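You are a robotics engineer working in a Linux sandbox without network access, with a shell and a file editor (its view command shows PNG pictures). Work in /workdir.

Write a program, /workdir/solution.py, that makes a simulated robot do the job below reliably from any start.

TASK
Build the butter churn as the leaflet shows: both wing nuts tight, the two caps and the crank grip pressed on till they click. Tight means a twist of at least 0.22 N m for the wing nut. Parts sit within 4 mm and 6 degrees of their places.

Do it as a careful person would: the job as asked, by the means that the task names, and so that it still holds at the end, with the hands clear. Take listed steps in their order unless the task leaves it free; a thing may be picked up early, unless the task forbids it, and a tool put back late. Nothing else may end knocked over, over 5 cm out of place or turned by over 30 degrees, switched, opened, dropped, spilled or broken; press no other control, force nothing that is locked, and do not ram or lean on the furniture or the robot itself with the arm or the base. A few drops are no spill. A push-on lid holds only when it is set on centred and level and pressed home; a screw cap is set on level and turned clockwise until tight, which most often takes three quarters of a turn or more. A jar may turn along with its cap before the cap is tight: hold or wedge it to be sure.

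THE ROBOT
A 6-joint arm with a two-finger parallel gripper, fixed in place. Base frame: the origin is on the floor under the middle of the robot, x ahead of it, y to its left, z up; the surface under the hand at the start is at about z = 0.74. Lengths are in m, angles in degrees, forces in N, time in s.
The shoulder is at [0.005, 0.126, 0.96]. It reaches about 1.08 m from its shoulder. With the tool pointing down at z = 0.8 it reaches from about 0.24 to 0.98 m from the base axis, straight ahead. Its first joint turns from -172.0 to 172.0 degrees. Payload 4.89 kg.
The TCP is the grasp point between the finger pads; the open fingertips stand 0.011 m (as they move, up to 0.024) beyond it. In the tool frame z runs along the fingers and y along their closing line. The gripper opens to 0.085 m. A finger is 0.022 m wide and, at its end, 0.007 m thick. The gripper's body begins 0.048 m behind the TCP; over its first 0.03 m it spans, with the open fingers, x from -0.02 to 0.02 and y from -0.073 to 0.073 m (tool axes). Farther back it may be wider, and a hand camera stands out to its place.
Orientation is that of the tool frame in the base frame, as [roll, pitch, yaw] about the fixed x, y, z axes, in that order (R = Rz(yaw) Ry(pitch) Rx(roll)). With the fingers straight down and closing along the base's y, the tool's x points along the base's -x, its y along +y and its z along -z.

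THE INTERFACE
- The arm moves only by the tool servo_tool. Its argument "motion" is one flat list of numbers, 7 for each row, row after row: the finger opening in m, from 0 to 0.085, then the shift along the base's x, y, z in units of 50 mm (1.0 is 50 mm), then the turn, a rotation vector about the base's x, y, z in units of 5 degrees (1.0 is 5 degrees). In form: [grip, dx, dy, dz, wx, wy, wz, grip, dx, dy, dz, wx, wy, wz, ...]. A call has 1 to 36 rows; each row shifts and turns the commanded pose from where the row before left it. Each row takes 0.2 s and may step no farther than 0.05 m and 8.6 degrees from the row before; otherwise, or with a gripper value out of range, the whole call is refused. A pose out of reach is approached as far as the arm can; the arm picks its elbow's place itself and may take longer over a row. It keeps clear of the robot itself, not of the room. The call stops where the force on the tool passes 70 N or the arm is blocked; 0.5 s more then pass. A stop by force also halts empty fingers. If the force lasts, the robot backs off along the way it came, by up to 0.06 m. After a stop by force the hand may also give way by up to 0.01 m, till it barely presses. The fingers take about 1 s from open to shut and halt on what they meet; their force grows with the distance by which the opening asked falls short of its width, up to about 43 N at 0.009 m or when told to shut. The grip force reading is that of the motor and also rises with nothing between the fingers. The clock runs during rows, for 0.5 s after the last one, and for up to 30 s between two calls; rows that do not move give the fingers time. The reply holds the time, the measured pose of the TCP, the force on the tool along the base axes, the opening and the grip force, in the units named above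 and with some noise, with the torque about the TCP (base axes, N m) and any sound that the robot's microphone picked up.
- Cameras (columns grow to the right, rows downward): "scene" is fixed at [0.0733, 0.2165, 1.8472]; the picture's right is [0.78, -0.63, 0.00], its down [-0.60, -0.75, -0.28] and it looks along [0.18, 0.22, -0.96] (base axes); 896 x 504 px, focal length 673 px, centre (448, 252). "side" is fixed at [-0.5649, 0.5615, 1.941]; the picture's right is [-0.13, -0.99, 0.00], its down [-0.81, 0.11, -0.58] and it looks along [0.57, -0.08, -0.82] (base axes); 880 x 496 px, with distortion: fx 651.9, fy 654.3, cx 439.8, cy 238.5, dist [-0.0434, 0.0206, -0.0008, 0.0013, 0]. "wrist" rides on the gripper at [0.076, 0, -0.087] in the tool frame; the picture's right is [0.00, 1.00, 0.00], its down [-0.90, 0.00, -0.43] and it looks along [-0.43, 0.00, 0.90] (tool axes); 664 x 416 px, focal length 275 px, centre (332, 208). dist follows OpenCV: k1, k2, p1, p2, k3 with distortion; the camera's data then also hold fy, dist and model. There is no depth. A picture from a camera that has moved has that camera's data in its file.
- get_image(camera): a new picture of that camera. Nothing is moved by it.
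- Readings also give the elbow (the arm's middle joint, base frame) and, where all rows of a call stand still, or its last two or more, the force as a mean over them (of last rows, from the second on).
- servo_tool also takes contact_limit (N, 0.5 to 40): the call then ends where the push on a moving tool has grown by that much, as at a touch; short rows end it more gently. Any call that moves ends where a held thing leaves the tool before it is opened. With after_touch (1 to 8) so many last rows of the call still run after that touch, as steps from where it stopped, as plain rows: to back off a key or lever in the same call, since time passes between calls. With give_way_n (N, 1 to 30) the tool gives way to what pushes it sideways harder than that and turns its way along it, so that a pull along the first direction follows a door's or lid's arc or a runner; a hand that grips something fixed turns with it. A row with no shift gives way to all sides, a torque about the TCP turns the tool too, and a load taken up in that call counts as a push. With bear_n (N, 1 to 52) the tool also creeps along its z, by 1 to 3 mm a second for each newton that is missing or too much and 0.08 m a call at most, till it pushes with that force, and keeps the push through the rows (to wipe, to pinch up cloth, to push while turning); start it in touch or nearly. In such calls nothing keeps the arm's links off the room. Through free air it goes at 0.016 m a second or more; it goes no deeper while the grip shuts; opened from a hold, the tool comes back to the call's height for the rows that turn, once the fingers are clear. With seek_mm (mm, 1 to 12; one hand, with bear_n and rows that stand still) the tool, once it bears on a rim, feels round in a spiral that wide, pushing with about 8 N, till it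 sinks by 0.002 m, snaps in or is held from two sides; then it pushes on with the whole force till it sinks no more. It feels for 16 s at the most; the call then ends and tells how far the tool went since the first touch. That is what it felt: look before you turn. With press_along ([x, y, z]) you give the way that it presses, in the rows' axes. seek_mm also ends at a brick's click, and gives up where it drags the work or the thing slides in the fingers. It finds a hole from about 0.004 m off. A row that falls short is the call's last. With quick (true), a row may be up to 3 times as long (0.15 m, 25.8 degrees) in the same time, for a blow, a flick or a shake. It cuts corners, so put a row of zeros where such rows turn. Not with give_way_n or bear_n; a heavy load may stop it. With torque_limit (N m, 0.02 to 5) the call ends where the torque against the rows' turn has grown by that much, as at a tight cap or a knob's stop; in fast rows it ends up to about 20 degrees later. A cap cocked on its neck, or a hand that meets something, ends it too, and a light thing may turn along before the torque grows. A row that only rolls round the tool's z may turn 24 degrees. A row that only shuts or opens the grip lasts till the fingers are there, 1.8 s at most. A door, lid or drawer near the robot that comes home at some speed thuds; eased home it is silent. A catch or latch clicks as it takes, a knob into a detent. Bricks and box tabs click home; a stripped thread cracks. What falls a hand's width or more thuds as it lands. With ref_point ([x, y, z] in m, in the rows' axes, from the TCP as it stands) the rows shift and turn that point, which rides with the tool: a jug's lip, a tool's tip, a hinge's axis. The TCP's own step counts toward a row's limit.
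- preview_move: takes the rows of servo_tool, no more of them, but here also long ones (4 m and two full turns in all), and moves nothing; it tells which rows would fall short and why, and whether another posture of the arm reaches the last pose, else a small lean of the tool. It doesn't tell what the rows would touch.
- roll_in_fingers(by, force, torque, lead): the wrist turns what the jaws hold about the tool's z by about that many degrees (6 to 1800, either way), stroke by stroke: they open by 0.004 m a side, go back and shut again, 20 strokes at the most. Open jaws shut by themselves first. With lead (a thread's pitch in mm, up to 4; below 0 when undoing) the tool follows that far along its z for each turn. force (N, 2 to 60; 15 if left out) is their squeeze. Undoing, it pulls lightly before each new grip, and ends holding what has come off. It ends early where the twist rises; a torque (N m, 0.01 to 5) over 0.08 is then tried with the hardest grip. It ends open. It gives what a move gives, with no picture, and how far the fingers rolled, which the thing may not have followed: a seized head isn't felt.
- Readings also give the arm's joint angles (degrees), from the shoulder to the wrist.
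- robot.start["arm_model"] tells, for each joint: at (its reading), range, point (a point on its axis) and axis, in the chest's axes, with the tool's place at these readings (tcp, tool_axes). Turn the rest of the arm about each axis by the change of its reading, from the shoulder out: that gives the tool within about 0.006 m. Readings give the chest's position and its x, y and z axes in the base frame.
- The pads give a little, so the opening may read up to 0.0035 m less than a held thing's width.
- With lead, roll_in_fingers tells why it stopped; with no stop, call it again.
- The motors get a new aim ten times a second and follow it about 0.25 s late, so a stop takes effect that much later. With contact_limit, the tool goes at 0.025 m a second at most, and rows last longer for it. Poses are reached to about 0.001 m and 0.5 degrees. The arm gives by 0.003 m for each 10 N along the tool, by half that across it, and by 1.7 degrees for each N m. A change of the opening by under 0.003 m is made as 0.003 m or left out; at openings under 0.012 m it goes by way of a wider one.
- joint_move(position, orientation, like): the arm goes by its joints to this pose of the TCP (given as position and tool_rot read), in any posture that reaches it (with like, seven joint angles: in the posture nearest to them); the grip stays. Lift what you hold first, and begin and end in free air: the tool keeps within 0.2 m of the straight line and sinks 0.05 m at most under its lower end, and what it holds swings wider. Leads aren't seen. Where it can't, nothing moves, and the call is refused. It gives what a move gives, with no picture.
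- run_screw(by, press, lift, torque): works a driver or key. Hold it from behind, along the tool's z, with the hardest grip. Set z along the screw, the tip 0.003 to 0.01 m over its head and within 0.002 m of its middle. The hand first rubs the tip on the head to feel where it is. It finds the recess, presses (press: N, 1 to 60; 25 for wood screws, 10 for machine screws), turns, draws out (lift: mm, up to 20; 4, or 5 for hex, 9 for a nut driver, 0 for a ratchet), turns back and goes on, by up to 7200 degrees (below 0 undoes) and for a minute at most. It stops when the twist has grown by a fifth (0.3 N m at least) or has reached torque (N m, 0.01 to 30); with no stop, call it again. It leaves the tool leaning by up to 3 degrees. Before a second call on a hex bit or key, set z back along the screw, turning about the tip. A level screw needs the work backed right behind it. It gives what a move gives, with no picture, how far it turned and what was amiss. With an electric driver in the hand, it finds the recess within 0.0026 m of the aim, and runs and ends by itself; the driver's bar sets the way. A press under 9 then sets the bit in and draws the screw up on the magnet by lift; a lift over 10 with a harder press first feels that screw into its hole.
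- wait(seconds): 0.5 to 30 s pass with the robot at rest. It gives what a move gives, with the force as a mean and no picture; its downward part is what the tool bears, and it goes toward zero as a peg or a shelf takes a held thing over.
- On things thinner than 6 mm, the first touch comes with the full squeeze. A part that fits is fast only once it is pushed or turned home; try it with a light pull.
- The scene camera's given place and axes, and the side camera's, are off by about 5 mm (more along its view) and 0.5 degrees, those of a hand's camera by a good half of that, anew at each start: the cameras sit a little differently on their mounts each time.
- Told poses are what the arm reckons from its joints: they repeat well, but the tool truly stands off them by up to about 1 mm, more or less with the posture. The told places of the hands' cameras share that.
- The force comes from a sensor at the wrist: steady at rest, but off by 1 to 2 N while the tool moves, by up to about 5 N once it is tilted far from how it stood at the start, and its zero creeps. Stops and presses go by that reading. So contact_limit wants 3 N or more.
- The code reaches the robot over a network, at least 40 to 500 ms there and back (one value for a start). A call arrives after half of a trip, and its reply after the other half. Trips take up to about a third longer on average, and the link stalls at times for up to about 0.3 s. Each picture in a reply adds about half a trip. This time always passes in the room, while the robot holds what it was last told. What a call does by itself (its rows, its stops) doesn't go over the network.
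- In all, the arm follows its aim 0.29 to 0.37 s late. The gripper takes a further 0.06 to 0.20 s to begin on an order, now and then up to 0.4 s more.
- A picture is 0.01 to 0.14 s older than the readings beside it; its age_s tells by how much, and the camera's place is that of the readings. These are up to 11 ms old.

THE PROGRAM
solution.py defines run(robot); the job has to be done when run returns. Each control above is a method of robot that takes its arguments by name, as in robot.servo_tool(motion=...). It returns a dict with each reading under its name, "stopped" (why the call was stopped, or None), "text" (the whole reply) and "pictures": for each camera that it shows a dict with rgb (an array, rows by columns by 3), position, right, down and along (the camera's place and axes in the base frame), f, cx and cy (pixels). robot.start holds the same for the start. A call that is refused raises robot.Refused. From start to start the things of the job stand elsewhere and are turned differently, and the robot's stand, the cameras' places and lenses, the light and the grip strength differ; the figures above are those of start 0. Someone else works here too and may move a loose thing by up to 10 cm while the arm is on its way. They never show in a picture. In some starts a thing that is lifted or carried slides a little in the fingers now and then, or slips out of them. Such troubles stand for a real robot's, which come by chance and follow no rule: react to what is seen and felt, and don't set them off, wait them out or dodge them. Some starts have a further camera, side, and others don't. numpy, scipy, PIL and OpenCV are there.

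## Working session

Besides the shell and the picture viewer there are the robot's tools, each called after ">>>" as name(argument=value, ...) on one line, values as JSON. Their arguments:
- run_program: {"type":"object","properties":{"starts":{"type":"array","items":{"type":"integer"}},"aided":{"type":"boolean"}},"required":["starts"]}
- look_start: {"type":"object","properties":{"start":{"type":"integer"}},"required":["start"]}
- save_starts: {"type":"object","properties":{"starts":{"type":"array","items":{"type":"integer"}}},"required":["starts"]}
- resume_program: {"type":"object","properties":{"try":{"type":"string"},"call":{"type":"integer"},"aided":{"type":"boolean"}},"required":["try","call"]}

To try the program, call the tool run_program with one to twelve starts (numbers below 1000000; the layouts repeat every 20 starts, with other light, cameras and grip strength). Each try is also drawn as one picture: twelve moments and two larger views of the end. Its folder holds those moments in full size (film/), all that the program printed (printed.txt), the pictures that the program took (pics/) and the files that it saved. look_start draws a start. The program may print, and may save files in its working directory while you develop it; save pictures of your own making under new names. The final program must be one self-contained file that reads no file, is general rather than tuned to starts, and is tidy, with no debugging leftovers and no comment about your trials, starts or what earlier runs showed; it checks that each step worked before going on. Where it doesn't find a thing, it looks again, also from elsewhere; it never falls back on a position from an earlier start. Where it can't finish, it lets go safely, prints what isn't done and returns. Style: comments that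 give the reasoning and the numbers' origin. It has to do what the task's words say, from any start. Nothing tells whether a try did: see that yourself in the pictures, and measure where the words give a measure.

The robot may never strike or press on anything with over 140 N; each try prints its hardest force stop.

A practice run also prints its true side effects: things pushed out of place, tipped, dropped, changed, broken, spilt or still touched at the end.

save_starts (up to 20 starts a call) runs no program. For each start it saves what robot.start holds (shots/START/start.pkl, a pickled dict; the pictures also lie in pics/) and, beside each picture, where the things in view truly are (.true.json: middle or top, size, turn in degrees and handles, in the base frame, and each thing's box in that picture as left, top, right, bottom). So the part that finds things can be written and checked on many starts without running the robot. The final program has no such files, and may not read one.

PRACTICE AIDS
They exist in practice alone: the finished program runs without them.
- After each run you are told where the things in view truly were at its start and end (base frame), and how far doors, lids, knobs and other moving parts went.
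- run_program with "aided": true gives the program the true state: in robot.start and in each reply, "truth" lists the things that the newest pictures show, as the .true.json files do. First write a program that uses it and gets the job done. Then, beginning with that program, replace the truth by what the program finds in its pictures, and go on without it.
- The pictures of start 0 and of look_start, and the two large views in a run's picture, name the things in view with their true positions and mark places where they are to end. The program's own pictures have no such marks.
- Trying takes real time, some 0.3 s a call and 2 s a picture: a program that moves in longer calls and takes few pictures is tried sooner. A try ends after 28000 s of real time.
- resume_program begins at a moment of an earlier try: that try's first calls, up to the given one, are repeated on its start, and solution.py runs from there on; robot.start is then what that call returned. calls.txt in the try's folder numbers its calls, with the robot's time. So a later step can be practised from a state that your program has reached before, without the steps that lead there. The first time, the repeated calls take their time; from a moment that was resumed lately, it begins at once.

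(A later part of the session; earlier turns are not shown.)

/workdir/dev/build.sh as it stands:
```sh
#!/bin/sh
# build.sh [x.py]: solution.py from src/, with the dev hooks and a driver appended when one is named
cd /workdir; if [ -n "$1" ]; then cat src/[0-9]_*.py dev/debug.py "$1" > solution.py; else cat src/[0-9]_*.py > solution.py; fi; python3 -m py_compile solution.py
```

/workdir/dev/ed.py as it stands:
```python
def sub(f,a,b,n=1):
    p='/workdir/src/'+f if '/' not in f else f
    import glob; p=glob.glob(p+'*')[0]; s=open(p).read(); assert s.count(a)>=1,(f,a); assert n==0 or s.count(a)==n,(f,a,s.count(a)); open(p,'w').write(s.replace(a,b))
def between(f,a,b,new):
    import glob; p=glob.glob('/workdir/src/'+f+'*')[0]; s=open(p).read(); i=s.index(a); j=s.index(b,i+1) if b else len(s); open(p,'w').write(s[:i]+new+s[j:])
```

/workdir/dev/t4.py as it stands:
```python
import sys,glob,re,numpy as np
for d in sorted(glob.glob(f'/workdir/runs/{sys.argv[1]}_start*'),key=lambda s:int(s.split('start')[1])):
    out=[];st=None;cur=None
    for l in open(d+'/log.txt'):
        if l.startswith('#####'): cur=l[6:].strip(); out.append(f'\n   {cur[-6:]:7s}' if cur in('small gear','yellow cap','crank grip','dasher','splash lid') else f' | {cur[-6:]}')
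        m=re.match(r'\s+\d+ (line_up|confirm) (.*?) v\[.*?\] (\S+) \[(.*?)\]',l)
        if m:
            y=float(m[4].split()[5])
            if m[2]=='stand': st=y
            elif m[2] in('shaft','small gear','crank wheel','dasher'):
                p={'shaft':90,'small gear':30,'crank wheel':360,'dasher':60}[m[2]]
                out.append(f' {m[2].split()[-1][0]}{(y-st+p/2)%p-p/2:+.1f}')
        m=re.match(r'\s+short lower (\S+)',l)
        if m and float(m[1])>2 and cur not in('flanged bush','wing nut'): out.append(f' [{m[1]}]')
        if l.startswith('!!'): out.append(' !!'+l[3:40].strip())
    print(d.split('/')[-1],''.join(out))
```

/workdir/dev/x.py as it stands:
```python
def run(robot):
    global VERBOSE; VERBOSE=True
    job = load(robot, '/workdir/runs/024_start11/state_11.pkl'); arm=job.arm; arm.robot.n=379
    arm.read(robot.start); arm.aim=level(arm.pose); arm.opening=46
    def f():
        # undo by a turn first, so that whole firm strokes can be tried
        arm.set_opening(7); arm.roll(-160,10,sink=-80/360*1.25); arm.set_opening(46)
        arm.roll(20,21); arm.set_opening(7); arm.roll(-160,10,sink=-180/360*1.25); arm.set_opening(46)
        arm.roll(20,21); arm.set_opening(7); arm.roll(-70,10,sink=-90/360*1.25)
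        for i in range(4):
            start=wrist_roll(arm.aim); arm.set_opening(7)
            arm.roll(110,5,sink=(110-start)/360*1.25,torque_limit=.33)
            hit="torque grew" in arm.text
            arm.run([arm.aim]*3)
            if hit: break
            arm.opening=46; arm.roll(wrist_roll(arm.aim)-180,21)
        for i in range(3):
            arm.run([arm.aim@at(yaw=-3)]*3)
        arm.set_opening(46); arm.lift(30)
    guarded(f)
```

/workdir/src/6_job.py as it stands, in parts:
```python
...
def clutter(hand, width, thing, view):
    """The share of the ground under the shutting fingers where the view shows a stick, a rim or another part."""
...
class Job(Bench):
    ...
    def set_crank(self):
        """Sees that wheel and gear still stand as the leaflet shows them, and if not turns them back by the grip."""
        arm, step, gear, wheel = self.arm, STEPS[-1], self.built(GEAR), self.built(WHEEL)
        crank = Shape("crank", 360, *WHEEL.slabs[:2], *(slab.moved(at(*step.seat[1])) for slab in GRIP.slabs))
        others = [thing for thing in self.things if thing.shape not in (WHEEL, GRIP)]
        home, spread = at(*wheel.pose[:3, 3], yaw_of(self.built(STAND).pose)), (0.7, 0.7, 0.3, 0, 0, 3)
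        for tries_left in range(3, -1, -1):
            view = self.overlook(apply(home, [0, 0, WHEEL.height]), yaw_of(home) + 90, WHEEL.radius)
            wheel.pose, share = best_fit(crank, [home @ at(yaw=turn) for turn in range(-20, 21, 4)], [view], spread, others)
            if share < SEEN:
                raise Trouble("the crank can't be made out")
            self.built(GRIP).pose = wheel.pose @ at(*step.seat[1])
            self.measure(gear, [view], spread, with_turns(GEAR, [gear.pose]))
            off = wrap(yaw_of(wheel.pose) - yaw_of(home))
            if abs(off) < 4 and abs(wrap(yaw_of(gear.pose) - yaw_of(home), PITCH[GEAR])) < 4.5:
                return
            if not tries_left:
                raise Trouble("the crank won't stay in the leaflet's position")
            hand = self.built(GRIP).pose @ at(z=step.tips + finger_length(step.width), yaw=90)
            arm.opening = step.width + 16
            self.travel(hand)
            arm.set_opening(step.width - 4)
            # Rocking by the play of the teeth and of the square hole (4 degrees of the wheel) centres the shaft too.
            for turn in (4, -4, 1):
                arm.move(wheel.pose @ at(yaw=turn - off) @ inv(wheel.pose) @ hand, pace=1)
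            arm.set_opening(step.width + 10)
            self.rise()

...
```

```bash
cd /workdir; grep -v "check_hold\|find\|pick" runs/029_start12/log.txt | cut -c1-190
```

```text
== 15 call 506 real 0 sim clock: 1144.5 clicks 1
##### yellow cap
   #512 servo {'contact_limit': 6} [572.7 220.2 772.4] yaw 15.2 F [-0.4, 0.3, -0.3] T [-0.05, -0.06, 0.02] w 32.9 0.1 
  7 line_up shaft v[3] 0.62 [351.15 504.94 774.17   0.03  -0.26 -60.24] d [ 0.01  0.   -0.    0.07 -0.27  0.15]
  10 line_up shaft v[4] 0.60 [351.15 504.94 774.17   0.4   -0.21 -60.26] d [-0.   -0.   -0.    0.37  0.05 -0.02]
   #523 servo {'contact_limit': 5} [350.2 505.  965.7] yaw 29.8 F [0.2, 0.4, 2.7] T [-0.06, 0.0, 0.02] w 17.5 32.0 
   short lower 1.0 [-0.07 -0.2 ]
   #528 servo {'contact_limit': 4} [349.9 505.2 976.6] yaw 29.8 F [-0.1, 0.3, 2.3] T [-0.06, -0.01, 0.01] w 0.0 28.0 
   short press 1.3 [0.05 0.3 ]
   #529 servo {'bear_n': 10} [349.8 505.  976.4] yaw 29.8 F [-0.04, 0.53, 8.24] T [-0.13, -0.04, 0.01] w 0.0 28.0 
   #530 servo {'bear_n': 17} [350.1 505.2 976.1] yaw 29.8 F [-0.11, 0.61, 15.36] T [-0.12, 0.02, 0.01] w 0.0 27.5 
   #531 servo {'bear_n': 24} [350.7 505.7 975.9] yaw 29.8 F [-0.17, 0.64, 22.06] T [-0.09, 0.02, 0.01] w 0.0 28.3 
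   #532 servo {'bear_n': 31} [351. 506. 975.] yaw 29.8 F [-0.27, 0.34, 28.53] T [-0.05, 0.03, 0.01] w 0.0 27.9 ['heard: snap']
   #533 servo {'bear_n': 1} [350.2 505.1 975.2] yaw 29.8 F [0.31, 0.61, 9.02] T [-0.07, -0.04, 0.0] w 0.0 27.9 
      TRUE yellow cap {' stand': -60.0, 'l gear': -60.0, ' wheel': -60.0}
== 16 call 535 real 92 sim clock: 1196.1 clicks 2
##### crank grip
   #541 servo {'contact_limit': 6} [690.1 197.2 785.3] yaw 14.9 F [-0.1, 0.7, 0.0] T [-0.11, -0.03, 0.01] w 34.8 0.1 
  18 line_up crank wheel v[8] 0.78 [305.6  479.89 912.84   0.     0.   -59.87] d [ 0.11 -0.08 -0.11  0.    0.   -0.11]
  21 line_up crank wheel v[9] 0.84 [305.29 479.9  912.84   0.     0.   -59.91] d [-0.31  0.01 -0.    0.    0.   -0.04]
   #552 servo {'contact_limit': 5} [283.2 467.  966.5] yaw 29.3 F [-1.5, -0.1, 4.0] T [-0.11, -0.03, 0.01] w 19.6 32.0 
   short lower 1.5 [-0.8 -0.5]
   #557 servo {'contact_limit': 4} [282.7 467.1 991.1] yaw 119.4 F [-0.2, 0.8, 2.8] T [-0.13, 0.03, 0.01] w 0.0 28.0 
   short press 0.9 [-0.18  0.18]
   #558 servo {'bear_n': 10} [282.6 466.9 990.4] yaw 119.4 F [-1.07, 0.32, 8.32] T [-0.19, -0.02, 0.01] w 0.0 28.0 
   #559 servo {'bear_n': 17} [281.9 466.4 989.4] yaw 119.4 F [-2.76, -1.29, 15.3] T [-0.22, 0.04, -0.01] w 0.0 27.8 ['heard: snap']
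   #560 servo {'bear_n': 1} [282.2 466.6 989.9] yaw 119.4 F [-0.73, -0.13, 4.91] T [-0.11, 0.04, 0.0] w 0.0 27.7 
      TRUE crank grip {' stand': -60.0, 'l gear': -60.0, ' wheel': -61.0}
  22 set_crank crank v[10] 0.76 [305.52 479.57 913.14   0.     0.   -60.78] d [ 0.23 -0.34  0.3   0.    0.   19.62]
  23 set_crank small gear v[10] 0.77 [351.18 505.32 912.84  -0.    -0.   119.88] d [-0.04 -0.34  0.05 -0.   -0.   -2.05]
      TRUE set {' stand': -60.0, 'l gear': -60.0, ' wheel': -61.0}
      TRUE pushed 9 {' stand': -60.0, 'l gear': -73.0, ' wheel': -53.0}
  24 set_crank crank v[11] 0.76 [305.4  479.16 913.1    0.     0.   -52.54] d [-0.12 -0.41 -0.05  0.    0.   27.86]
  25 set_crank small gear v[11] 0.81 [350.72 505.99 912.9   -0.    -0.   107.25] d [ -0.46   0.67   0.06  -0.    -0.   -12.63]
  26 set_crank crank v[12] 0.75 [305.43 479.63 913.37   0.     0.   -58.01] d [-0.09  0.06  0.22  0.    0.   22.38]
  27 set_crank small gear v[12] 0.82 [352.05 505.14 913.03  -0.    -0.   114.13] d [ 1.33 -0.85  0.13  0.   -0.    6.88]
  28 set_crank crank v[13] 0.75 [305.27 480.01 913.15   0.     0.   -59.36] d [-0.25  0.44  0.    0.    0.   21.04]
  29 set_crank small gear v[13] 0.80 [351.76 505.48 913.08  -0.    -0.   117.97] d [-0.29  0.34  0.05 -0.   -0.    3.84]
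      TRUE set {' stand': -60.0, 'l gear': -62.0, ' wheel': -59.0}
      TRUE pushed -7 {' stand': -60.0, 'l gear': -55.0, ' wheel': -66.0}
  30 set_crank crank v[14] 0.78 [305.25 479.69 913.13   0.     0.   -66.13] d [-0.02 -0.32 -0.02  0.    0.   14.27]
  31 set_crank small gear v[14] 0.80 [352.09 505.08 913.14  -0.    -0.   125.25] d [ 0.32 -0.41  0.06 -0.   -0.    7.28]
  32 set_crank crank v[15] 0.76 [305.19 479.51 913.26   0.     0.   -60.  ] d [-0.08 -0.5   0.12  0.    0.   20.4 ]
  33 set_crank small gear v[15] 0.79 [352.15 505.68 913.26  -0.    -0.   122.16] d [ 0.07  0.6   0.11 -0.   -0.   -3.09]
      TRUE set {' stand': -60.0, 'l gear': -58.0, ' wheel': -60.0}
      TRUE pushed 14 {' stand': -60.0, 'l gear': -84.0, ' wheel': -47.0}
  34 set_crank crank v[16] 0.75 [305.57 479.37 913.28   0.     0.   -47.35] d [ 0.38 -0.13  0.01  0.    0.   33.04]
  35 set_crank small gear v[16] 0.82 [351.21 506.69 913.29  -0.    -0.   126.03] d [-0.94  1.02  0.03 -0.    0.    3.86]
  36 set_crank crank v[17] 0.76 [305.39 479.77 913.11   0.     0.   -58.04] d [ 0.19  0.27 -0.15  0.    0.   22.35]
  37 set_crank small gear v[17] 0.82 [351.53 505.39 913.31  -0.    -0.   115.45] d [  0.32  -1.3    0.02   0.    -0.   -10.58]
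      TRUE set {' stand': -60.0, 'l gear': -65.0, ' wheel': -58.0}
      TRUE pushed -12 {' stand': -60.0, 'l gear': -46.0, ' wheel': -70.0}
  38 set_crank crank v[18] 0.76 [304.9  479.79 913.19   0.     0.   -69.48] d [-0.48  0.02  0.08  0.    0.   10.92]
  39 set_crank small gear v[18] 0.81 [351.54 505.   913.34  -0.    -0.   103.89] d [  0.01  -0.39   0.03   0.    -0.   -11.56]
  40 set_crank crank v[19] 0.76 [305.   479.44 913.21   0.     0.   -61.09] d [-0.38 -0.33  0.09  0.    0.   19.3 ]
  41 set_crank small gear v[19] 0.78 [351.24 505.85 913.4   -0.    -0.    96.49] d [-0.3   0.85  0.06  0.   -0.   -7.4 ]
  42 set_crank crank v[20] 0.77 [305.13 479.4  913.13   0.     0.   -60.  ] d [-0.26 -0.38  0.01  0.    0.   20.4 ]
  43 set_crank small gear v[20] 0.82 [351.87 505.99 913.47  -0.    -0.    94.1 ] d [ 0.63  0.14  0.07  0.   -0.   -2.39]
      TRUE set {' stand': -60.0, 'l gear': -56.0, ' wheel': -60.0}
      TRUE pushed 5 {' stand': -60.0, 'l gear': -61.0, ' wheel': -57.0}
  44 set_crank crank v[21] 0.76 [305.5  479.2  913.03   0.     0.   -56.9 ] d [ 0.37 -0.2  -0.1   0.    0.   23.5 ]
  45 set_crank small gear v[21] 0.81 [351.49 506.32 913.5    0.    -0.    89.09] d [-0.39  0.33  0.03  0.   -0.   -5.01]
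      TRUE set {' stand': -60.0, 'l gear': -61.0, ' wheel': -57.0}
== end call 665 real 699 sim clock: 1453.4 clicks 3
```

```bash
cd /workdir/dev; python - <<'EOF'
from ed import *
sub('6','''            # Rocking by the play of the teeth and of the square hole (4 degrees of the wheel) centres the shaft too.
            for turn in (4, -4, 1):
''','''            # Rocking through the play centres what follows the wheel: the shaft lags by 7 degrees of it, the gear by 4.5.
            for turn in (7, -7, 4.5, 0):
''')
EOF
python dry.py 2 0.03 | tail -3; ./build.sh dev/full.py
```

```text
The black cap: it is not in the fingers.
Given up: the crank won't stay in the leaflet's position. Not built in: nothing.
403 moves 5 s
```

>>> run_program(starts=[15,17,19,101,103,104,106,109,110,112,113,114])

```text
start 15: the program ran to its end; ended at 1242 s after 557 calls; force stops 0; side effects: none; picture: runs/030_start15/film.png
truly, at the start (base frame, m): churn stand middle [0.356, 0.588, 0.83], turned -35.0 degrees; rubber seat middle [0.285, 0.833, 0.754], turned -43.0 degrees; churn pot middle [0.183, 0.947, 0.796], turned 85.0 degrees; square shaft middle [0.17, 0.66, 0.83], turned -43.0 degrees; wooden dasher middle [0.119, 0.722, 0.754], turned -43.0 degrees; wooden dasher middle [0.207, 0.758, 0.754], turned -43.0 degrees; wooden spacer middle [0.431, 0.389, 0.754], turned -45.0 degrees; splash lid middle [0.059, 0.82, 0.754], turned -43.0 degrees; churn bridge middle [0.76, 0.454, 0.777], turned -141.0 degrees; flanged bush middle [0.477, 0.434, 0.75], turned -45.0 degrees; small gear middle [0.48, 0.339, 0.756], turned -45.0 degrees; thrust washer middle [0.526, 0.385, 0.754], turned -45.0 degrees; crank wheel middle [0.585, 0.253, 0.761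], turned -45.0 degrees; wing nut middle [0.534, 0.483, 0.753], turned 25.0 degrees; wing nut middle [0.584, 0.446, 0.753], turned 25.0 degrees; shaft cap middle [0.577, 0.354, 0.751], turned -45.0 degrees
truly, at the end (base frame, m): churn stand middle [0.356, 0.588, 0.83], turned -35.0 degrees; rubber seat middle [0.356, 0.587, 0.766], turned -133.0 degrees; churn pot middle [0.356, 0.587, 0.821], turned 74.0 degrees; square shaft middle [0.356, 0.588, 0.859], turned -126.0 degrees; wooden dasher middle [0.356, 0.587, 0.805], turned -36.0 degrees; wooden dasher middle [0.357, 0.588, 0.845], turned -38.0 degrees; wooden spacer middle [0.357, 0.588, 0.825], turned -32.0 degrees; splash lid middle [0.356, 0.587, 0.878], turned -78.0 degrees; churn bridge middle [0.342, 0.568, 0.921], turned -35.0 degrees; flanged bush middle [0.357, 0.589, 0.906], turned -104.0 degrees; small gear middle [0.357, 0.589, 0.924], turned -36.0 degrees; thrust washer middle [0.327, 0.546, 0.91], turned -16.0 degrees; crank wheel middle [0.327, 0.546, 0.929], turned -34.0 degrees; wing nut middle [0.426, 0.539, 0.917], turned 126.0 degrees; wing nut middle [0.286, 0.636, 0.917], turned 129.0 degrees; shaft cap middle [0.357, 0.588, 0.944], turned -20.0 degrees
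The churn is built.

start 17: the program ran to its end; ended at 1243 s after 542 calls; force stops 0; side effects: none; picture: runs/030_start17/film.png
truly, at the start (base frame, m): churn stand middle [0.425, 0.49, 0.83], turned -44.0 degrees; rubber seat middle [0.309, 0.735, 0.754], turned -36.0 degrees; churn pot middle [0.183, 0.821, 0.796], turned -36.0 degrees; square shaft middle [0.216, 0.549, 0.83], turned -36.0 degrees; wooden dasher middle [0.157, 0.605, 0.754], turned -36.0 degrees; wooden dasher middle [0.241, 0.651, 0.754], turned -36.0 degrees; wooden spacer middle [0.457, 0.199, 0.754], turned -38.0 degrees; splash lid middle [0.086, 0.694, 0.754], turned -36.0 degrees; churn bridge middle [0.762, 0.222, 0.777], turned -35.0 degrees; flanged bush middle [0.497, 0.25, 0.75], turned -38.0 degrees; small gear middle [0.511, 0.155, 0.756], turned -38.0 degrees; thrust washer middle [0.552, 0.206, 0.754], turned -38.0 degrees; crank wheel middle [0.626, 0.083, 0.761], turned -38.0 degrees; wing nut middle [0.548, 0.305, 0.753], turned 32.0 degrees; wing nut middle [0.602, 0.274, 0.753], turned 32.0 degrees; shaft cap middle [0.606, 0.182, 0.751], turned -38.0 degrees
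truly, at the end (base frame, m): churn stand middle [0.425, 0.49, 0.83], turned -44.0 degrees; rubber seat middle [0.425, 0.489, 0.766], turned -136.0 degrees; churn pot middle [0.425, 0.49, 0.821], turned -120.0 degrees; square shaft middle [0.425, 0.49, 0.859], turned -134.0 degrees; wooden dasher middle [0.425, 0.49, 0.845], turned -43.0 degrees; wooden dasher middle [0.425, 0.49, 0.805], turned -44.0 degrees; wooden spacer middle [0.425, 0.49, 0.825], turned -32.0 degrees; splash lid middle [0.425, 0.49, 0.878], turned -80.0 degrees; churn bridge middle [0.407, 0.472, 0.921], turned -45.0 degrees; flanged bush middle [0.425, 0.49, 0.906], turned 27.0 degrees; small gear middle [0.425, 0.49, 0.924], turned -45.0 degrees; thrust washer middle [0.388, 0.453, 0.91], turned -71.0 degrees; crank wheel middle [0.389, 0.453, 0.929], turned -43.0 degrees; wing nut middle [0.486, 0.431, 0.917], turned 114.0 degrees; wing nut middle [0.364, 0.549, 0.917], turned 125.0 degrees; shaft cap middle [0.425, 0.49, 0.944], turned -12.0 degrees
The churn is built.

start 19: the program ran to its end; ended at 1318 s after 535 calls; force stops 0; side effects: none; picture: runs/030_start19/film.png
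truly, at the start (base frame, m): churn stand middle [0.259, 0.468, 0.83], turned -53.0 degrees; rubber seat middle [0.179, 0.723, 0.754], turned -45.0 degrees; churn pot middle [0.083, 0.837, 0.796], turned 82.0 degrees; square shaft middle [0.059, 0.554, 0.83], turned -45.0 degrees; wooden dasher middle [0.009, 0.617, 0.754], turned -45.0 degrees; wooden dasher middle [0.099, 0.651, 0.754], turned -45.0 degrees; wooden spacer middle [0.357, 0.242, 0.754], turned -40.0 degrees; splash lid middle [-0.047, 0.716, 0.754], turned -45.0 degrees; churn bridge middle [0.667, 0.284, 0.777], turned 151.0 degrees; flanged bush middle [0.399, 0.292, 0.75], turned -40.0 degrees; small gear middle [0.411, 0.197, 0.756], turned -40.0 degrees; thrust washer middle [0.453, 0.246, 0.754], turned -40.0 degrees; crank wheel middle [0.523, 0.121, 0.761], turned -40.0 degrees; wing nut middle [0.452, 0.345, 0.753], turned 30.0 degrees; wing nut middle [0.506, 0.313, 0.753], turned 30.0 degrees; shaft cap middle [0.506, 0.221, 0.751], turned -40.0 degrees
truly, at the end (base frame, m): churn stand middle [0.259, 0.468, 0.83], turned -53.0 degrees; rubber seat middle [0.259, 0.467, 0.766], turned -167.0 degrees; churn pot middle [0.259, 0.467, 0.821], turned -10.0 degrees; square shaft middle [0.26, 0.467, 0.859], turned -143.0 degrees; wooden dasher middle [0.259, 0.467, 0.845], turned -53.0 degrees; wooden dasher middle [0.26, 0.467, 0.805], turned -53.0 degrees; wooden spacer middle [0.26, 0.468, 0.825], turned -50.0 degrees; splash lid middle [0.26, 0.467, 0.878], turned -97.0 degrees; churn bridge middle [0.24, 0.452, 0.921], turned -53.0 degrees; flanged bush middle [0.26, 0.467, 0.906], turned 14.0 degrees; small gear middle [0.26, 0.468, 0.924], turned -53.0 degrees; thrust washer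 middle [0.219, 0.436, 0.91], turned -32.0 degrees; crank wheel middle [0.219, 0.436, 0.929], turned -53.0 degrees; wing nut middle [0.311, 0.4, 0.917], turned 118.0 degrees; wing nut middle [0.208, 0.535, 0.917], turned 113.0 degrees; shaft cap middle [0.26, 0.467, 0.944], turned -33.0 degrees
The churn is built.

start 101: the program ran to its end; ended at 1203 s after 580 calls; force stops 0; side effects: none; picture: runs/030_start101/film.png
truly, at the start (base frame, m): churn stand middle [0.343, 0.44, 0.83], turned -44.0 degrees; rubber seat middle [0.248, 0.658, 0.754], turned -42.0 degrees; churn pot middle [0.133, 0.757, 0.796], turned -42.0 degrees; square shaft middle [0.136, 0.483, 0.83], turned -42.0 degrees; wooden dasher middle [0.084, 0.544, 0.754], turned -42.0 degrees; wooden dasher middle [0.172, 0.581, 0.754], turned -42.0 degrees; wooden spacer middle [0.41, 0.19, 0.754], turned -40.0 degrees; splash lid middle [0.023, 0.641, 0.754], turned -42.0 degrees; churn bridge middle [0.74, 0.284, 0.776], turned 59.0 degrees; flanged bush middle [0.452, 0.24, 0.75], turned -40.0 degrees; small gear middle [0.464, 0.145, 0.756], turned -40.0 degrees; thrust washer middle [0.506, 0.195, 0.754], turned -40.0 degrees; crank wheel middle [0.577, 0.07, 0.761], turned -40.0 degrees; wing nut middle [0.504, 0.294, 0.753], turned 30.0 degrees; wing nut middle [0.558, 0.262, 0.753], turned 30.0 degrees; shaft cap middle [0.559, 0.17, 0.751], turned -40.0 degrees
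truly, at the end (base frame, m): churn stand middle [0.342, 0.44, 0.83], turned -44.0 degrees; rubber seat middle [0.342, 0.44, 0.766], turned -142.0 degrees; churn pot middle [0.342, 0.439, 0.821], turned -126.0 degrees; square shaft middle [0.342, 0.44, 0.859], turned -133.0 degrees; wooden dasher middle [0.342, 0.44, 0.845], turned -44.0 degrees; wooden dasher middle [0.342, 0.44, 0.805], turned -45.0 degrees; wooden spacer middle [0.342, 0.439, 0.825], turned -31.0 degrees; splash lid middle [0.342, 0.439, 0.878], turned -86.0 degrees; churn bridge middle [0.325, 0.422, 0.921], turned -44.0 degrees; flanged bush middle [0.343, 0.44, 0.906], turned 26.0 degrees; small gear middle [0.343, 0.44, 0.924], turned -43.0 degrees; thrust washer middle [0.306, 0.402, 0.91], turned -21.0 degrees; crank wheel middle [0.306, 0.403, 0.929], turned -44.0 degrees; wing nut middle [0.281, 0.498, 0.917], turned 127.0 degrees; wing nut middle [0.404, 0.381, 0.917], turned 117.0 degrees; shaft cap middle [0.342, 0.44, 0.944], turned -9.0 degrees
The shaft: a move was cut short (stopped in row 5: the held thing left the tool; the commanded pose is now the measured one).
The shaft: it has moved.
The shaft: it has moved.
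The churn is built.

start 103: the program ran to its end; ended at 1448 s after 615 calls; force stops 0; side effects: none; picture: runs/030_start103/film.png
truly, at the start (base frame, m): churn stand middle [0.474, 0.486, 0.83], turned -49.0 degrees; rubber seat middle [0.397, 0.726, 0.754], turned -43.0 degrees; churn pot middle [0.254, 0.824, 0.796], turned 136.0 degrees; square shaft middle [0.281, 0.553, 0.83], turned -43.0 degrees; wooden dasher middle [0.23, 0.616, 0.754], turned -43.0 degrees; wooden dasher middle [0.319, 0.651, 0.754], turned -43.0 degrees; wooden spacer middle [0.557, 0.317, 0.754], turned -52.0 degrees; splash lid middle [0.171, 0.713, 0.754], turned -43.0 degrees; churn bridge middle [0.855, 0.362, 0.777], turned 142.0 degrees; flanged bush middle [0.609, 0.357, 0.75], turned -52.0 degrees; small gear middle [0.6, 0.262, 0.756], turned -52.0 degrees; thrust washer middle [0.652, 0.302, 0.754], turned -52.0 degrees; crank wheel middle [0.695, 0.164, 0.761], turned -52.0 degrees; wing nut middle [0.671, 0.399, 0.753], turned 18.0 degrees; wing nut middle [0.717, 0.356, 0.753], turned 18.0 degrees; shaft cap middle [0.698, 0.266, 0.751], turned -52.0 degrees
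truly, at the end (base frame, m): churn stand middle [0.474, 0.486, 0.83], turned -49.0 degrees; rubber seat middle [0.473, 0.486, 0.766], turned -149.0 degrees; churn pot middle [0.474, 0.486, 0.821], turned 61.0 degrees; square shaft middle [0.474, 0.486, 0.859], turned 40.0 degrees; wooden dasher middle [0.474, 0.486, 0.845], turned -51.0 degrees; wooden dasher middle [0.474, 0.486, 0.805], turned -50.0 degrees; wooden spacer middle [0.474, 0.485, 0.825], turned -42.0 degrees; splash lid middle [0.475, 0.486, 0.878], turned -77.0 degrees; churn bridge middle [0.455, 0.47, 0.921], turned -49.0 degrees; flanged bush middle [0.474, 0.486, 0.906], turned -118.0 degrees; small gear middle [0.474, 0.486, 0.924], turned -50.0 degrees; thrust washer middle [0.434, 0.452, 0.91], turned -39.0 degrees; crank wheel middle [0.434, 0.452, 0.929], turned -49.0 degrees; wing nut middle [0.529, 0.422, 0.917], turned 111.0 degrees; wing nut middle [0.418, 0.55, 0.917], turned -58.0 degrees; shaft cap middle [0.474, 0.486, 0.944], turned -27.0 degrees
The shaft: it sits off its place.
The shaft: it sits off its place.
The churn is built.

start 104: the program ran to its end; ended at 1243 s after 556 calls; force stops 0; side effects: none; picture: runs/030_start104/film.png
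truly, at the start (base frame, m): churn stand middle [0.457, 0.466, 0.83], turned -49.0 degrees; rubber seat middle [0.373, 0.73, 0.754], turned -37.0 degrees; churn pot middle [0.249, 0.818, 0.796], turned -37.0 degrees; square shaft middle [0.277, 0.546, 0.83], turned -37.0 degrees; wooden dasher middle [0.219, 0.602, 0.754], turned -37.0 degrees; wooden dasher middle [0.304, 0.647, 0.754], turned -37.0 degrees; wooden spacer middle [0.548, 0.235, 0.754], turned -45.0 degrees; splash lid middle [0.15, 0.693, 0.754], turned -37.0 degrees; churn bridge middle [0.779, 0.303, 0.777], turned -45.0 degrees; flanged bush middle [0.594, 0.281, 0.75], turned -45.0 degrees; small gear middle [0.598, 0.186, 0.756], turned -45.0 degrees; thrust washer middle [0.644, 0.232, 0.754], turned -45.0 degrees; crank wheel middle [0.703, 0.101, 0.761], turned -45.0 degrees; wing nut middle [0.651, 0.331, 0.753], turned 25.0 degrees; wing nut middle [0.702, 0.294, 0.753], turned 25.0 degrees; shaft cap middle [0.695, 0.202, 0.751], turned -45.0 degrees
truly, at the end (base frame, m): churn stand middle [0.456, 0.465, 0.83], turned -49.0 degrees; rubber seat middle [0.457, 0.465, 0.766], turned -141.0 degrees; churn pot middle [0.456, 0.465, 0.821], turned -113.0 degrees; square shaft middle [0.457, 0.465, 0.859], turned -140.0 degrees; wooden dasher middle [0.457, 0.465, 0.845], turned -54.0 degrees; wooden dasher middle [0.456, 0.465, 0.805], turned -52.0 degrees; wooden spacer middle [0.457, 0.464, 0.825], turned -10.0 degrees; splash lid middle [0.457, 0.465, 0.878], turned -71.0 degrees; churn bridge middle [0.438, 0.449, 0.921], turned -49.0 degrees; flanged bush middle [0.457, 0.465, 0.906], turned 10.0 degrees; small gear middle [0.457, 0.465, 0.924], turned -50.0 degrees; thrust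 washer middle [0.418, 0.431, 0.91], turned -30.0 degrees; crank wheel middle [0.418, 0.431, 0.929], turned -48.0 degrees; wing nut middle [0.512, 0.401, 0.917], turned 120.0 degrees; wing nut middle [0.4, 0.529, 0.917], turned 119.0 degrees; shaft cap middle [0.457, 0.465, 0.944], turned -20.0 degrees
The churn is built.

start 106: the program ran to its end; ended at 1227 s after 555 calls; force stops 0; side effects: none; picture: runs/030_start106/film.png
truly, at the start (base frame, m): churn stand middle [0.448, 0.403, 0.83], turned -49.0 degrees; rubber seat middle [0.356, 0.617, 0.754], turned -45.0 degrees; churn pot middle [0.258, 0.728, 0.796], turned -9.0 degrees; square shaft middle [0.235, 0.448, 0.83], turned -45.0 degrees; wooden dasher middle [0.186, 0.511, 0.754], turned -45.0 degrees; wooden dasher middle [0.276, 0.544, 0.754], turned -45.0 degrees; wooden spacer middle [0.546, 0.161, 0.754], turned -39.0 degrees; splash lid middle [0.129, 0.61, 0.754], turned -45.0 degrees; churn bridge middle [0.769, 0.251, 0.777], turned -39.0 degrees; flanged bush middle [0.587, 0.211, 0.75], turned -39.0 degrees; small gear middle [0.6, 0.116, 0.756], turned -39.0 degrees; thrust washer middle [0.641, 0.167, 0.754], turned -39.0 degrees; crank wheel middle [0.714, 0.042, 0.761], turned -39.0 degrees; wing nut middle [0.639, 0.266, 0.753], turned 31.0 degrees; wing nut middle [0.693, 0.234, 0.753], turned 31.0 degrees; shaft cap middle [0.695, 0.142, 0.751], turned -39.0 degrees
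truly, at the end (base frame, m): churn stand middle [0.448, 0.403, 0.83], turned -49.0 degrees; rubber seat middle [0.448, 0.404, 0.766], turned -179.0 degrees; churn pot middle [0.449, 0.403, 0.821], turned -83.0 degrees; square shaft middle [0.449, 0.403, 0.859], turned -143.0 degrees; wooden dasher middle [0.449, 0.403, 0.845], turned -57.0 degrees; wooden dasher middle [0.449, 0.404, 0.805], turned -57.0 degrees; wooden spacer middle [0.449, 0.403, 0.825], turned -40.0 degrees; splash lid middle [0.449, 0.403, 0.878], turned -77.0 degrees; churn bridge middle [0.429, 0.387, 0.921], turned -49.0 degrees; flanged bush middle [0.449, 0.404, 0.906], turned 20.0 degrees; small gear middle [0.449, 0.404, 0.924], turned -52.0 degrees; thrust washer middle [0.409, 0.369, 0.91], turned -43.0 degrees; crank wheel middle [0.409, 0.369, 0.929], turned -50.0 degrees; wing nut middle [0.503, 0.339, 0.917], turned 120.0 degrees; wing nut middle [0.393, 0.468, 0.917], turned 119.0 degrees; shaft cap middle [0.449, 0.403, 0.944], turned 1.0 degrees
The churn is built.

start 109: the program ran to its end; ended at 1165 s after 534 calls; force stops 0; side effects: none; picture: runs/030_start109/film.png
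truly, at the start (base frame, m): churn stand middle [0.445, 0.439, 0.83], turned -38.0 degrees; rubber seat middle [0.35, 0.701, 0.754], turned -41.0 degrees; churn pot middle [0.237, 0.789, 0.796], turned -56.0 degrees; square shaft middle [0.242, 0.523, 0.83], turned -41.0 degrees; wooden dasher middle [0.188, 0.583, 0.754], turned -41.0 degrees; wooden dasher middle [0.276, 0.623, 0.754], turned -41.0 degrees; wooden spacer middle [0.499, 0.234, 0.754], turned -45.0 degrees; splash lid middle [0.125, 0.678, 0.754], turned -41.0 degrees; churn bridge middle [0.791, 0.292, 0.777], turned -39.0 degrees; flanged bush middle [0.545, 0.28, 0.75], turned -45.0 degrees; small gear middle [0.548, 0.185, 0.756], turned -45.0 degrees; thrust washer middle [0.594, 0.231, 0.754], turned -45.0 degrees; crank wheel middle [0.654, 0.1, 0.761], turned -45.0 degrees; wing nut middle [0.602, 0.33, 0.753], turned 25.0 degrees; wing nut middle [0.652, 0.293, 0.753], turned 25.0 degrees; shaft cap middle [0.645, 0.201, 0.751], turned -45.0 degrees
truly, at the end (base frame, m): churn stand middle [0.445, 0.439, 0.83], turned -38.0 degrees; rubber seat middle [0.445, 0.44, 0.766], turned -134.0 degrees; churn pot middle [0.446, 0.439, 0.821], turned -119.0 degrees; square shaft middle [0.446, 0.439, 0.859], turned -128.0 degrees; wooden dasher middle [0.445, 0.44, 0.845], turned -38.0 degrees; wooden dasher middle [0.446, 0.439, 0.805], turned -37.0 degrees; wooden spacer middle [0.446, 0.439, 0.825], turned 5.0 degrees; splash lid middle [0.446, 0.439, 0.878], turned -62.0 degrees; churn bridge middle [0.43, 0.42, 0.921], turned -38.0 degrees; flanged bush middle [0.446, 0.44, 0.906], turned -98.0 degrees; small gear middle [0.446, 0.44, 0.924], turned -38.0 degrees; thrust washer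 middle [0.413, 0.398, 0.91], turned -57.0 degrees; crank wheel middle [0.414, 0.399, 0.929], turned -37.0 degrees; wing nut middle [0.378, 0.492, 0.917], turned 124.0 degrees; wing nut middle [0.512, 0.387, 0.917], turned 129.0 degrees; shaft cap middle [0.446, 0.44, 0.944], turned -22.0 degrees
The churn is built.

start 110: the program ran to its end; ended at 1218 s after 545 calls; force stops 0; side effects: none; picture: runs/030_start110/film.png
truly, at the start (base frame, m): churn stand middle [0.407, 0.358, 0.83], turned -35.0 degrees; rubber seat middle [0.32, 0.582, 0.754], turned -45.0 degrees; churn pot middle [0.209, 0.686, 0.796], turned -45.0 degrees; square shaft middle [0.2, 0.412, 0.83], turned -45.0 degrees; wooden dasher middle [0.151, 0.476, 0.754], turned -45.0 degrees; wooden dasher middle [0.24, 0.509, 0.754], turned -45.0 degrees; wooden spacer middle [0.489, 0.112, 0.754], turned -40.0 degrees; splash lid middle [0.094, 0.575, 0.754], turned -45.0 degrees; churn bridge middle [0.781, 0.21, 0.777], turned 142.0 degrees; flanged bush middle [0.531, 0.161, 0.75], turned -40.0 degrees; small gear middle [0.543, 0.066, 0.756], turned -40.0 degrees; thrust washer middle [0.585, 0.116, 0.754], turned -40.0 degrees; crank wheel middle [0.655, -0.01, 0.761], turned -40.0 degrees; wing nut middle [0.584, 0.215, 0.753], turned 30.0 degrees; wing nut middle [0.637, 0.183, 0.753], turned 30.0 degrees; shaft cap middle [0.638, 0.09, 0.751], turned -40.0 degrees
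truly, at the end (base frame, m): churn stand middle [0.407, 0.359, 0.83], turned -35.0 degrees; rubber seat middle [0.407, 0.359, 0.766], turned -137.0 degrees; churn pot middle [0.407, 0.358, 0.821], turned -102.0 degrees; square shaft middle [0.408, 0.359, 0.859], turned -127.0 degrees; wooden dasher middle [0.407, 0.359, 0.805], turned -37.0 degrees; wooden dasher middle [0.408, 0.359, 0.845], turned -41.0 degrees; wooden spacer middle [0.407, 0.359, 0.825], turned -40.0 degrees; splash lid middle [0.408, 0.358, 0.878], turned -63.0 degrees; churn bridge middle [0.393, 0.339, 0.921], turned -35.0 degrees; flanged bush middle [0.408, 0.36, 0.906], turned 2.0 degrees; small gear middle [0.409, 0.36, 0.924], turned -37.0 degrees; thrust washer middle [0.378, 0.317, 0.91], turned -48.0 degrees; crank wheel middle [0.378, 0.317, 0.929], turned -34.0 degrees; wing nut middle [0.476, 0.31, 0.917], turned 132.0 degrees; wing nut middle [0.337, 0.408, 0.917], turned 135.0 degrees; shaft cap middle [0.408, 0.359, 0.944], turned -1.0 degrees
The flanged bush: it has moved.
The flanged bush is no longer where it was.
The churn is built.

start 112: the program ran to its end; ended at 1231 s after 544 calls; force stops 0; side effects: none; picture: runs/030_start112/film.png
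truly, at the start (base frame, m): churn stand middle [0.35, 0.504, 0.83], turned -60.0 degrees; rubber seat middle [0.241, 0.71, 0.754], turned -45.0 degrees; churn pot middle [0.13, 0.814, 0.796], turned -45.0 degrees; square shaft middle [0.121, 0.541, 0.83], turned -45.0 degrees; wooden dasher middle [0.071, 0.604, 0.754], turned -45.0 degrees; wooden dasher middle [0.161, 0.638, 0.754], turned -45.0 degrees; wooden spacer middle [0.423, 0.236, 0.754], turned -38.0 degrees; splash lid middle [0.015, 0.703, 0.754], turned -45.0 degrees; churn bridge middle [0.752, 0.334, 0.777], turned 36.0 degrees; flanged bush middle [0.463, 0.287, 0.75], turned -38.0 degrees; small gear middle [0.478, 0.193, 0.756], turned -38.0 degrees; thrust washer middle [0.518, 0.244, 0.754], turned -38.0 degrees; crank wheel middle [0.593, 0.121, 0.761], turned -38.0 degrees; wing nut middle [0.514, 0.343, 0.753], turned 32.0 degrees; wing nut middle [0.569, 0.312, 0.753], turned 32.0 degrees; shaft cap middle [0.572, 0.22, 0.751], turned -38.0 degrees
truly, at the end (base frame, m): churn stand middle [0.35, 0.504, 0.83], turned -60.0 degrees; rubber seat middle [0.35, 0.504, 0.766], turned -161.0 degrees; churn pot middle [0.349, 0.504, 0.821], turned -146.0 degrees; square shaft middle [0.35, 0.504, 0.859], turned -150.0 degrees; wooden dasher middle [0.35, 0.504, 0.805], turned -60.0 degrees; wooden dasher middle [0.35, 0.504, 0.845], turned -62.0 degrees; wooden spacer middle [0.35, 0.504, 0.825], turned -36.0 degrees; splash lid middle [0.349, 0.504, 0.878], turned -105.0 degrees; churn bridge middle [0.328, 0.492, 0.921], turned -60.0 degrees; flanged bush middle [0.35, 0.505, 0.906], turned -40.0 degrees; small gear middle [0.35, 0.505, 0.924], turned -60.0 degrees; thrust washer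 middle [0.304, 0.478, 0.91], turned -37.0 degrees; crank wheel middle [0.304, 0.478, 0.929], turned -61.0 degrees; wing nut middle [0.392, 0.43, 0.917], turned 106.0 degrees; wing nut middle [0.308, 0.578, 0.917], turned 106.0 degrees; shaft cap middle [0.35, 0.505, 0.944], turned -24.0 degrees
The churn is built.

start 113: the program ran to its end; ended at 1195 s after 575 calls; force stops 0; side effects: none; picture: runs/030_start113/film.png
truly, at the start (base frame, m): churn stand middle [0.414, 0.512, 0.83], turned -45.0 degrees; rubber seat middle [0.285, 0.688, 0.754], turned -45.0 degrees; churn pot middle [0.158, 0.79, 0.796], turned 47.0 degrees; square shaft middle [0.165, 0.518, 0.83], turned -45.0 degrees; wooden dasher middle [0.115, 0.582, 0.754], turned -45.0 degrees; wooden dasher middle [0.205, 0.615, 0.754], turned -45.0 degrees; wooden spacer middle [0.455, 0.224, 0.754], turned -40.0 degrees; splash lid middle [0.059, 0.681, 0.754], turned -45.0 degrees; churn bridge middle [0.769, 0.277, 0.777], turned -24.0 degrees; flanged bush middle [0.497, 0.274, 0.75], turned -40.0 degrees; small gear middle [0.509, 0.179, 0.756], turned -40.0 degrees; thrust washer middle [0.551, 0.228, 0.754], turned -40.0 degrees; crank wheel middle [0.621, 0.103, 0.761], turned -40.0 degrees; wing nut middle [0.549, 0.328, 0.753], turned 30.0 degrees; wing nut middle [0.603, 0.295, 0.753], turned 30.0 degrees; shaft cap middle [0.604, 0.203, 0.751], turned -40.0 degrees
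truly, at the end (base frame, m): churn stand middle [0.414, 0.512, 0.83], turned -46.0 degrees; rubber seat middle [0.414, 0.512, 0.766], turned -146.0 degrees; churn pot middle [0.415, 0.513, 0.821], turned -41.0 degrees; square shaft middle [0.415, 0.513, 0.859], turned -136.0 degrees; wooden dasher middle [0.415, 0.513, 0.845], turned -50.0 degrees; wooden dasher middle [0.415, 0.513, 0.805], turned -47.0 degrees; wooden spacer middle [0.416, 0.513, 0.825], turned 1.0 degrees; splash lid middle [0.415, 0.513, 0.878], turned -91.0 degrees; churn bridge middle [0.397, 0.495, 0.921], turned -46.0 degrees; flanged bush middle [0.415, 0.513, 0.906], turned 22.0 degrees; small gear middle [0.415, 0.512, 0.924], turned -46.0 degrees; thrust washer middle [0.378, 0.476, 0.91], turned -23.0 degrees; crank wheel middle [0.378, 0.476, 0.929], turned -46.0 degrees; wing nut middle [0.473, 0.451, 0.917], turned 117.0 degrees; wing nut middle [0.354, 0.573, 0.917], turned 119.0 degrees; shaft cap middle [0.415, 0.513, 0.944], turned -13.0 degrees
The wing nut: it won't go onto its seat.
The yellow cap: it has moved.
The yellow cap is no longer where it was.
The churn is built.

start 114: the program ran to its end; ended at 1203 s after 545 calls; force stops 0; side effects: none; picture: runs/030_start114/film.png
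truly, at the start (base frame, m): churn stand middle [0.374, 0.592, 0.83], turned -49.0 degrees; rubber seat middle [0.244, 0.806, 0.754], turned -40.0 degrees; churn pot middle [0.125, 0.901, 0.796], turned -40.0 degrees; square shaft middle [0.139, 0.627, 0.83], turned -40.0 degrees; wooden dasher middle [0.084, 0.686, 0.754], turned -40.0 degrees; wooden dasher middle [0.171, 0.727, 0.754], turned -40.0 degrees; wooden spacer middle [0.404, 0.357, 0.754], turned -44.0 degrees; splash lid middle [0.019, 0.78, 0.754], turned -40.0 degrees; churn bridge middle [0.635, 0.428, 0.777], turned -44.0 degrees; flanged bush middle [0.45, 0.404, 0.75], turned -44.0 degrees; small gear middle [0.454, 0.308, 0.756], turned -44.0 degrees; thrust washer middle [0.5, 0.355, 0.754], turned -44.0 degrees; crank wheel middle [0.561, 0.225, 0.761], turned -44.0 degrees; wing nut middle [0.506, 0.454, 0.753], turned 26.0 degrees; wing nut middle [0.557, 0.418, 0.753], turned 26.0 degrees; shaft cap middle [0.551, 0.326, 0.751], turned -44.0 degrees
truly, at the end (base frame, m): churn stand middle [0.374, 0.592, 0.83], turned -49.0 degrees; rubber seat middle [0.374, 0.592, 0.766], turned -145.0 degrees; churn pot middle [0.374, 0.591, 0.821], turned -130.0 degrees; square shaft middle [0.374, 0.591, 0.859], turned -140.0 degrees; wooden dasher middle [0.374, 0.591, 0.845], turned -50.0 degrees; wooden dasher middle [0.374, 0.592, 0.805], turned -50.0 degrees; wooden spacer middle [0.375, 0.591, 0.825], turned -48.0 degrees; splash lid middle [0.374, 0.592, 0.878], turned -89.0 degrees; churn bridge middle [0.356, 0.576, 0.921], turned -49.0 degrees; flanged bush middle [0.374, 0.592, 0.906], turned 12.0 degrees; small gear middle [0.374, 0.592, 0.924], turned -50.0 degrees; thrust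 washer middle [0.335, 0.558, 0.91], turned -30.0 degrees; crank wheel middle [0.336, 0.558, 0.929], turned -49.0 degrees; wing nut middle [0.318, 0.656, 0.917], turned 119.0 degrees; wing nut middle [0.43, 0.528, 0.917], turned 114.0 degrees; shaft cap middle [0.374, 0.591, 0.944], turned -32.0 degrees
The dasher: it has moved.
The dasher is no longer where it was.
The churn is built.
```

```bash
cd /workdir/dev; python t4.py 030 | cut -c1-230 | awk '/start(104|106|110|113|103|101|15) /{p=1} /start(17|19|109|112|114) /{p=0} p'; grep -h set_crank ../runs/030_start*/log.txt | grep " crank " | wc -l
```

```text
030_start15  | r seat | pot | shaft s-0.1
   dasher  s-1.8 s-1.8 d-1.2 | spacer s-1.1 s-1.0
   dasher  s-0.1 s-0.2 d-3.1
   sh lid  s-0.6 s-0.6 | bridge | washer | d bush s-1.1 s-1.1 | ng nut | ng nut
   l gear  s-1.1 s-1.1 g+0.1 |  wheel w-0.0 | ck cap
   ow cap  s-1.7 s-1.6
   k grip  w-0.0 w+0.1 [20.7] [20.7] [20.9] !!The churn is built.
030_start101  | r seat | pot | shaft !!The shaft: a move was cut short (stop !!The shaft: it has moved. !!The shaft: it has moved. s-8.2
   dasher  s-8.3 s-8.4 d-2.7 | spacer s-7.7 s-7.7
   dasher  s-6.0 s-6.0 d-2.5
   sh lid  s-4.7 s-4.7 | bridge | washer | d bush s-5.3 s-5.2 | ng nut | ng nut
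   l gear  s-3.8 s-3.8 g+0.3 |  wheel w-0.1 | ck cap
   ow cap  s-2.4 s-2.4
   k grip  w-0.3 w-0.2 !!The churn is built.
030_start103  | r seat | pot | shaft s-1.4 !!The shaft: it sits off its place. s-1.1 !!The shaft: it sits off its place. s+0.8
   dasher  s-2.0 s-2.0 d-0.8 | spacer s-1.2 s-1.2
   dasher  s-1.5 s-1.4 d-0.9
   sh lid  s-1.1 s-1.1 | bridge | washer | d bush s-1.7 s-1.7 | ng nut | ng nut
   l gear  s-1.0 s-1.0 g-0.9 |  wheel w-0.0 | ck cap
   ow cap  s-1.5 s-1.5
   k grip  w+0.0 w+0.0 [2.2] !!The churn is built.
030_start104  | r seat | pot | shaft s+0.5
   dasher  s-2.2 s-2.4 d-3.9 | spacer s-3.0 s-3.0
   dasher  s-2.7 s-2.6 d-5.6
   sh lid  s-1.9 s-1.9 | bridge | washer | d bush s-2.3 s-2.3 | ng nut | ng nut
   l gear  s-1.5 s-1.4 g-0.2 |  wheel [8.3] w+0.1 | ck cap
   ow cap  s-2.0 s-2.0
   k grip  w+0.1 w+0.1 !!The churn is built.
030_start106  | r seat | pot | shaft s-0.7
   dasher  s-3.9 s-4.0 d-1.1 | spacer s-2.7 s-2.8
   dasher  s-2.9 s-2.9 d-2.0
   sh lid  s-3.4 s-3.4 [3.8] | bridge | washer | d bush s-4.0 s-4.0 | ng nut | ng nut
   l gear  s-11.6 s-11.6 [7.7] g+0.1 |  wheel w-0.1 | ck cap
   ow cap  s-9.6 s-9.6
   k grip  w-0.1 w-0.1 !!The churn is built.
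030_start110  | r seat | pot | shaft s-1.6
   dasher  s-4.5 s-4.5 d-1.8 | spacer s-3.9 s-3.9
   dasher  s-7.8 s-7.8 d-5.5
   sh lid  s-6.7 s-6.7 [6.3] | bridge | washer [8.2] | d bush !!The flanged bush: it has moved. !!The flanged bush is no longer where i s-4.5 s-4.5 | ng nut | ng nut
   l gear  s-2.8 s-2.8 g-0.4 |  wheel [8.4] w+0.4 | ck cap [2.1]
   ow cap  s-3.3 s-3.3
   k grip  w+0.4 w+0.5 !!The churn is built.
030_start113  | r seat | pot | shaft s-0.2
   dasher  s-0.8 s-0.8 d-0.6 | spacer s-1.2 s-1.2
   dasher  s+2.3 s+2.3 d-3.3
   sh lid  s+0.4 s+0.4 [3.3] | bridge | washer | d bush s-0.8 s-0.7 | ng nut | ng nut !!The wing nut: it won't go onto its se
   l gear  s-0.3 s-0.3 g-0.2 |  wheel w+0.1 | ck cap [9.1] [8.9] [2.5]
   ow cap  !!The yellow cap: it has moved. !!The yellow cap is no longer where it s-0.4 s-0.5
   k grip  w+0.2 w+0.2 [2.1] !!The churn is built.
12
```

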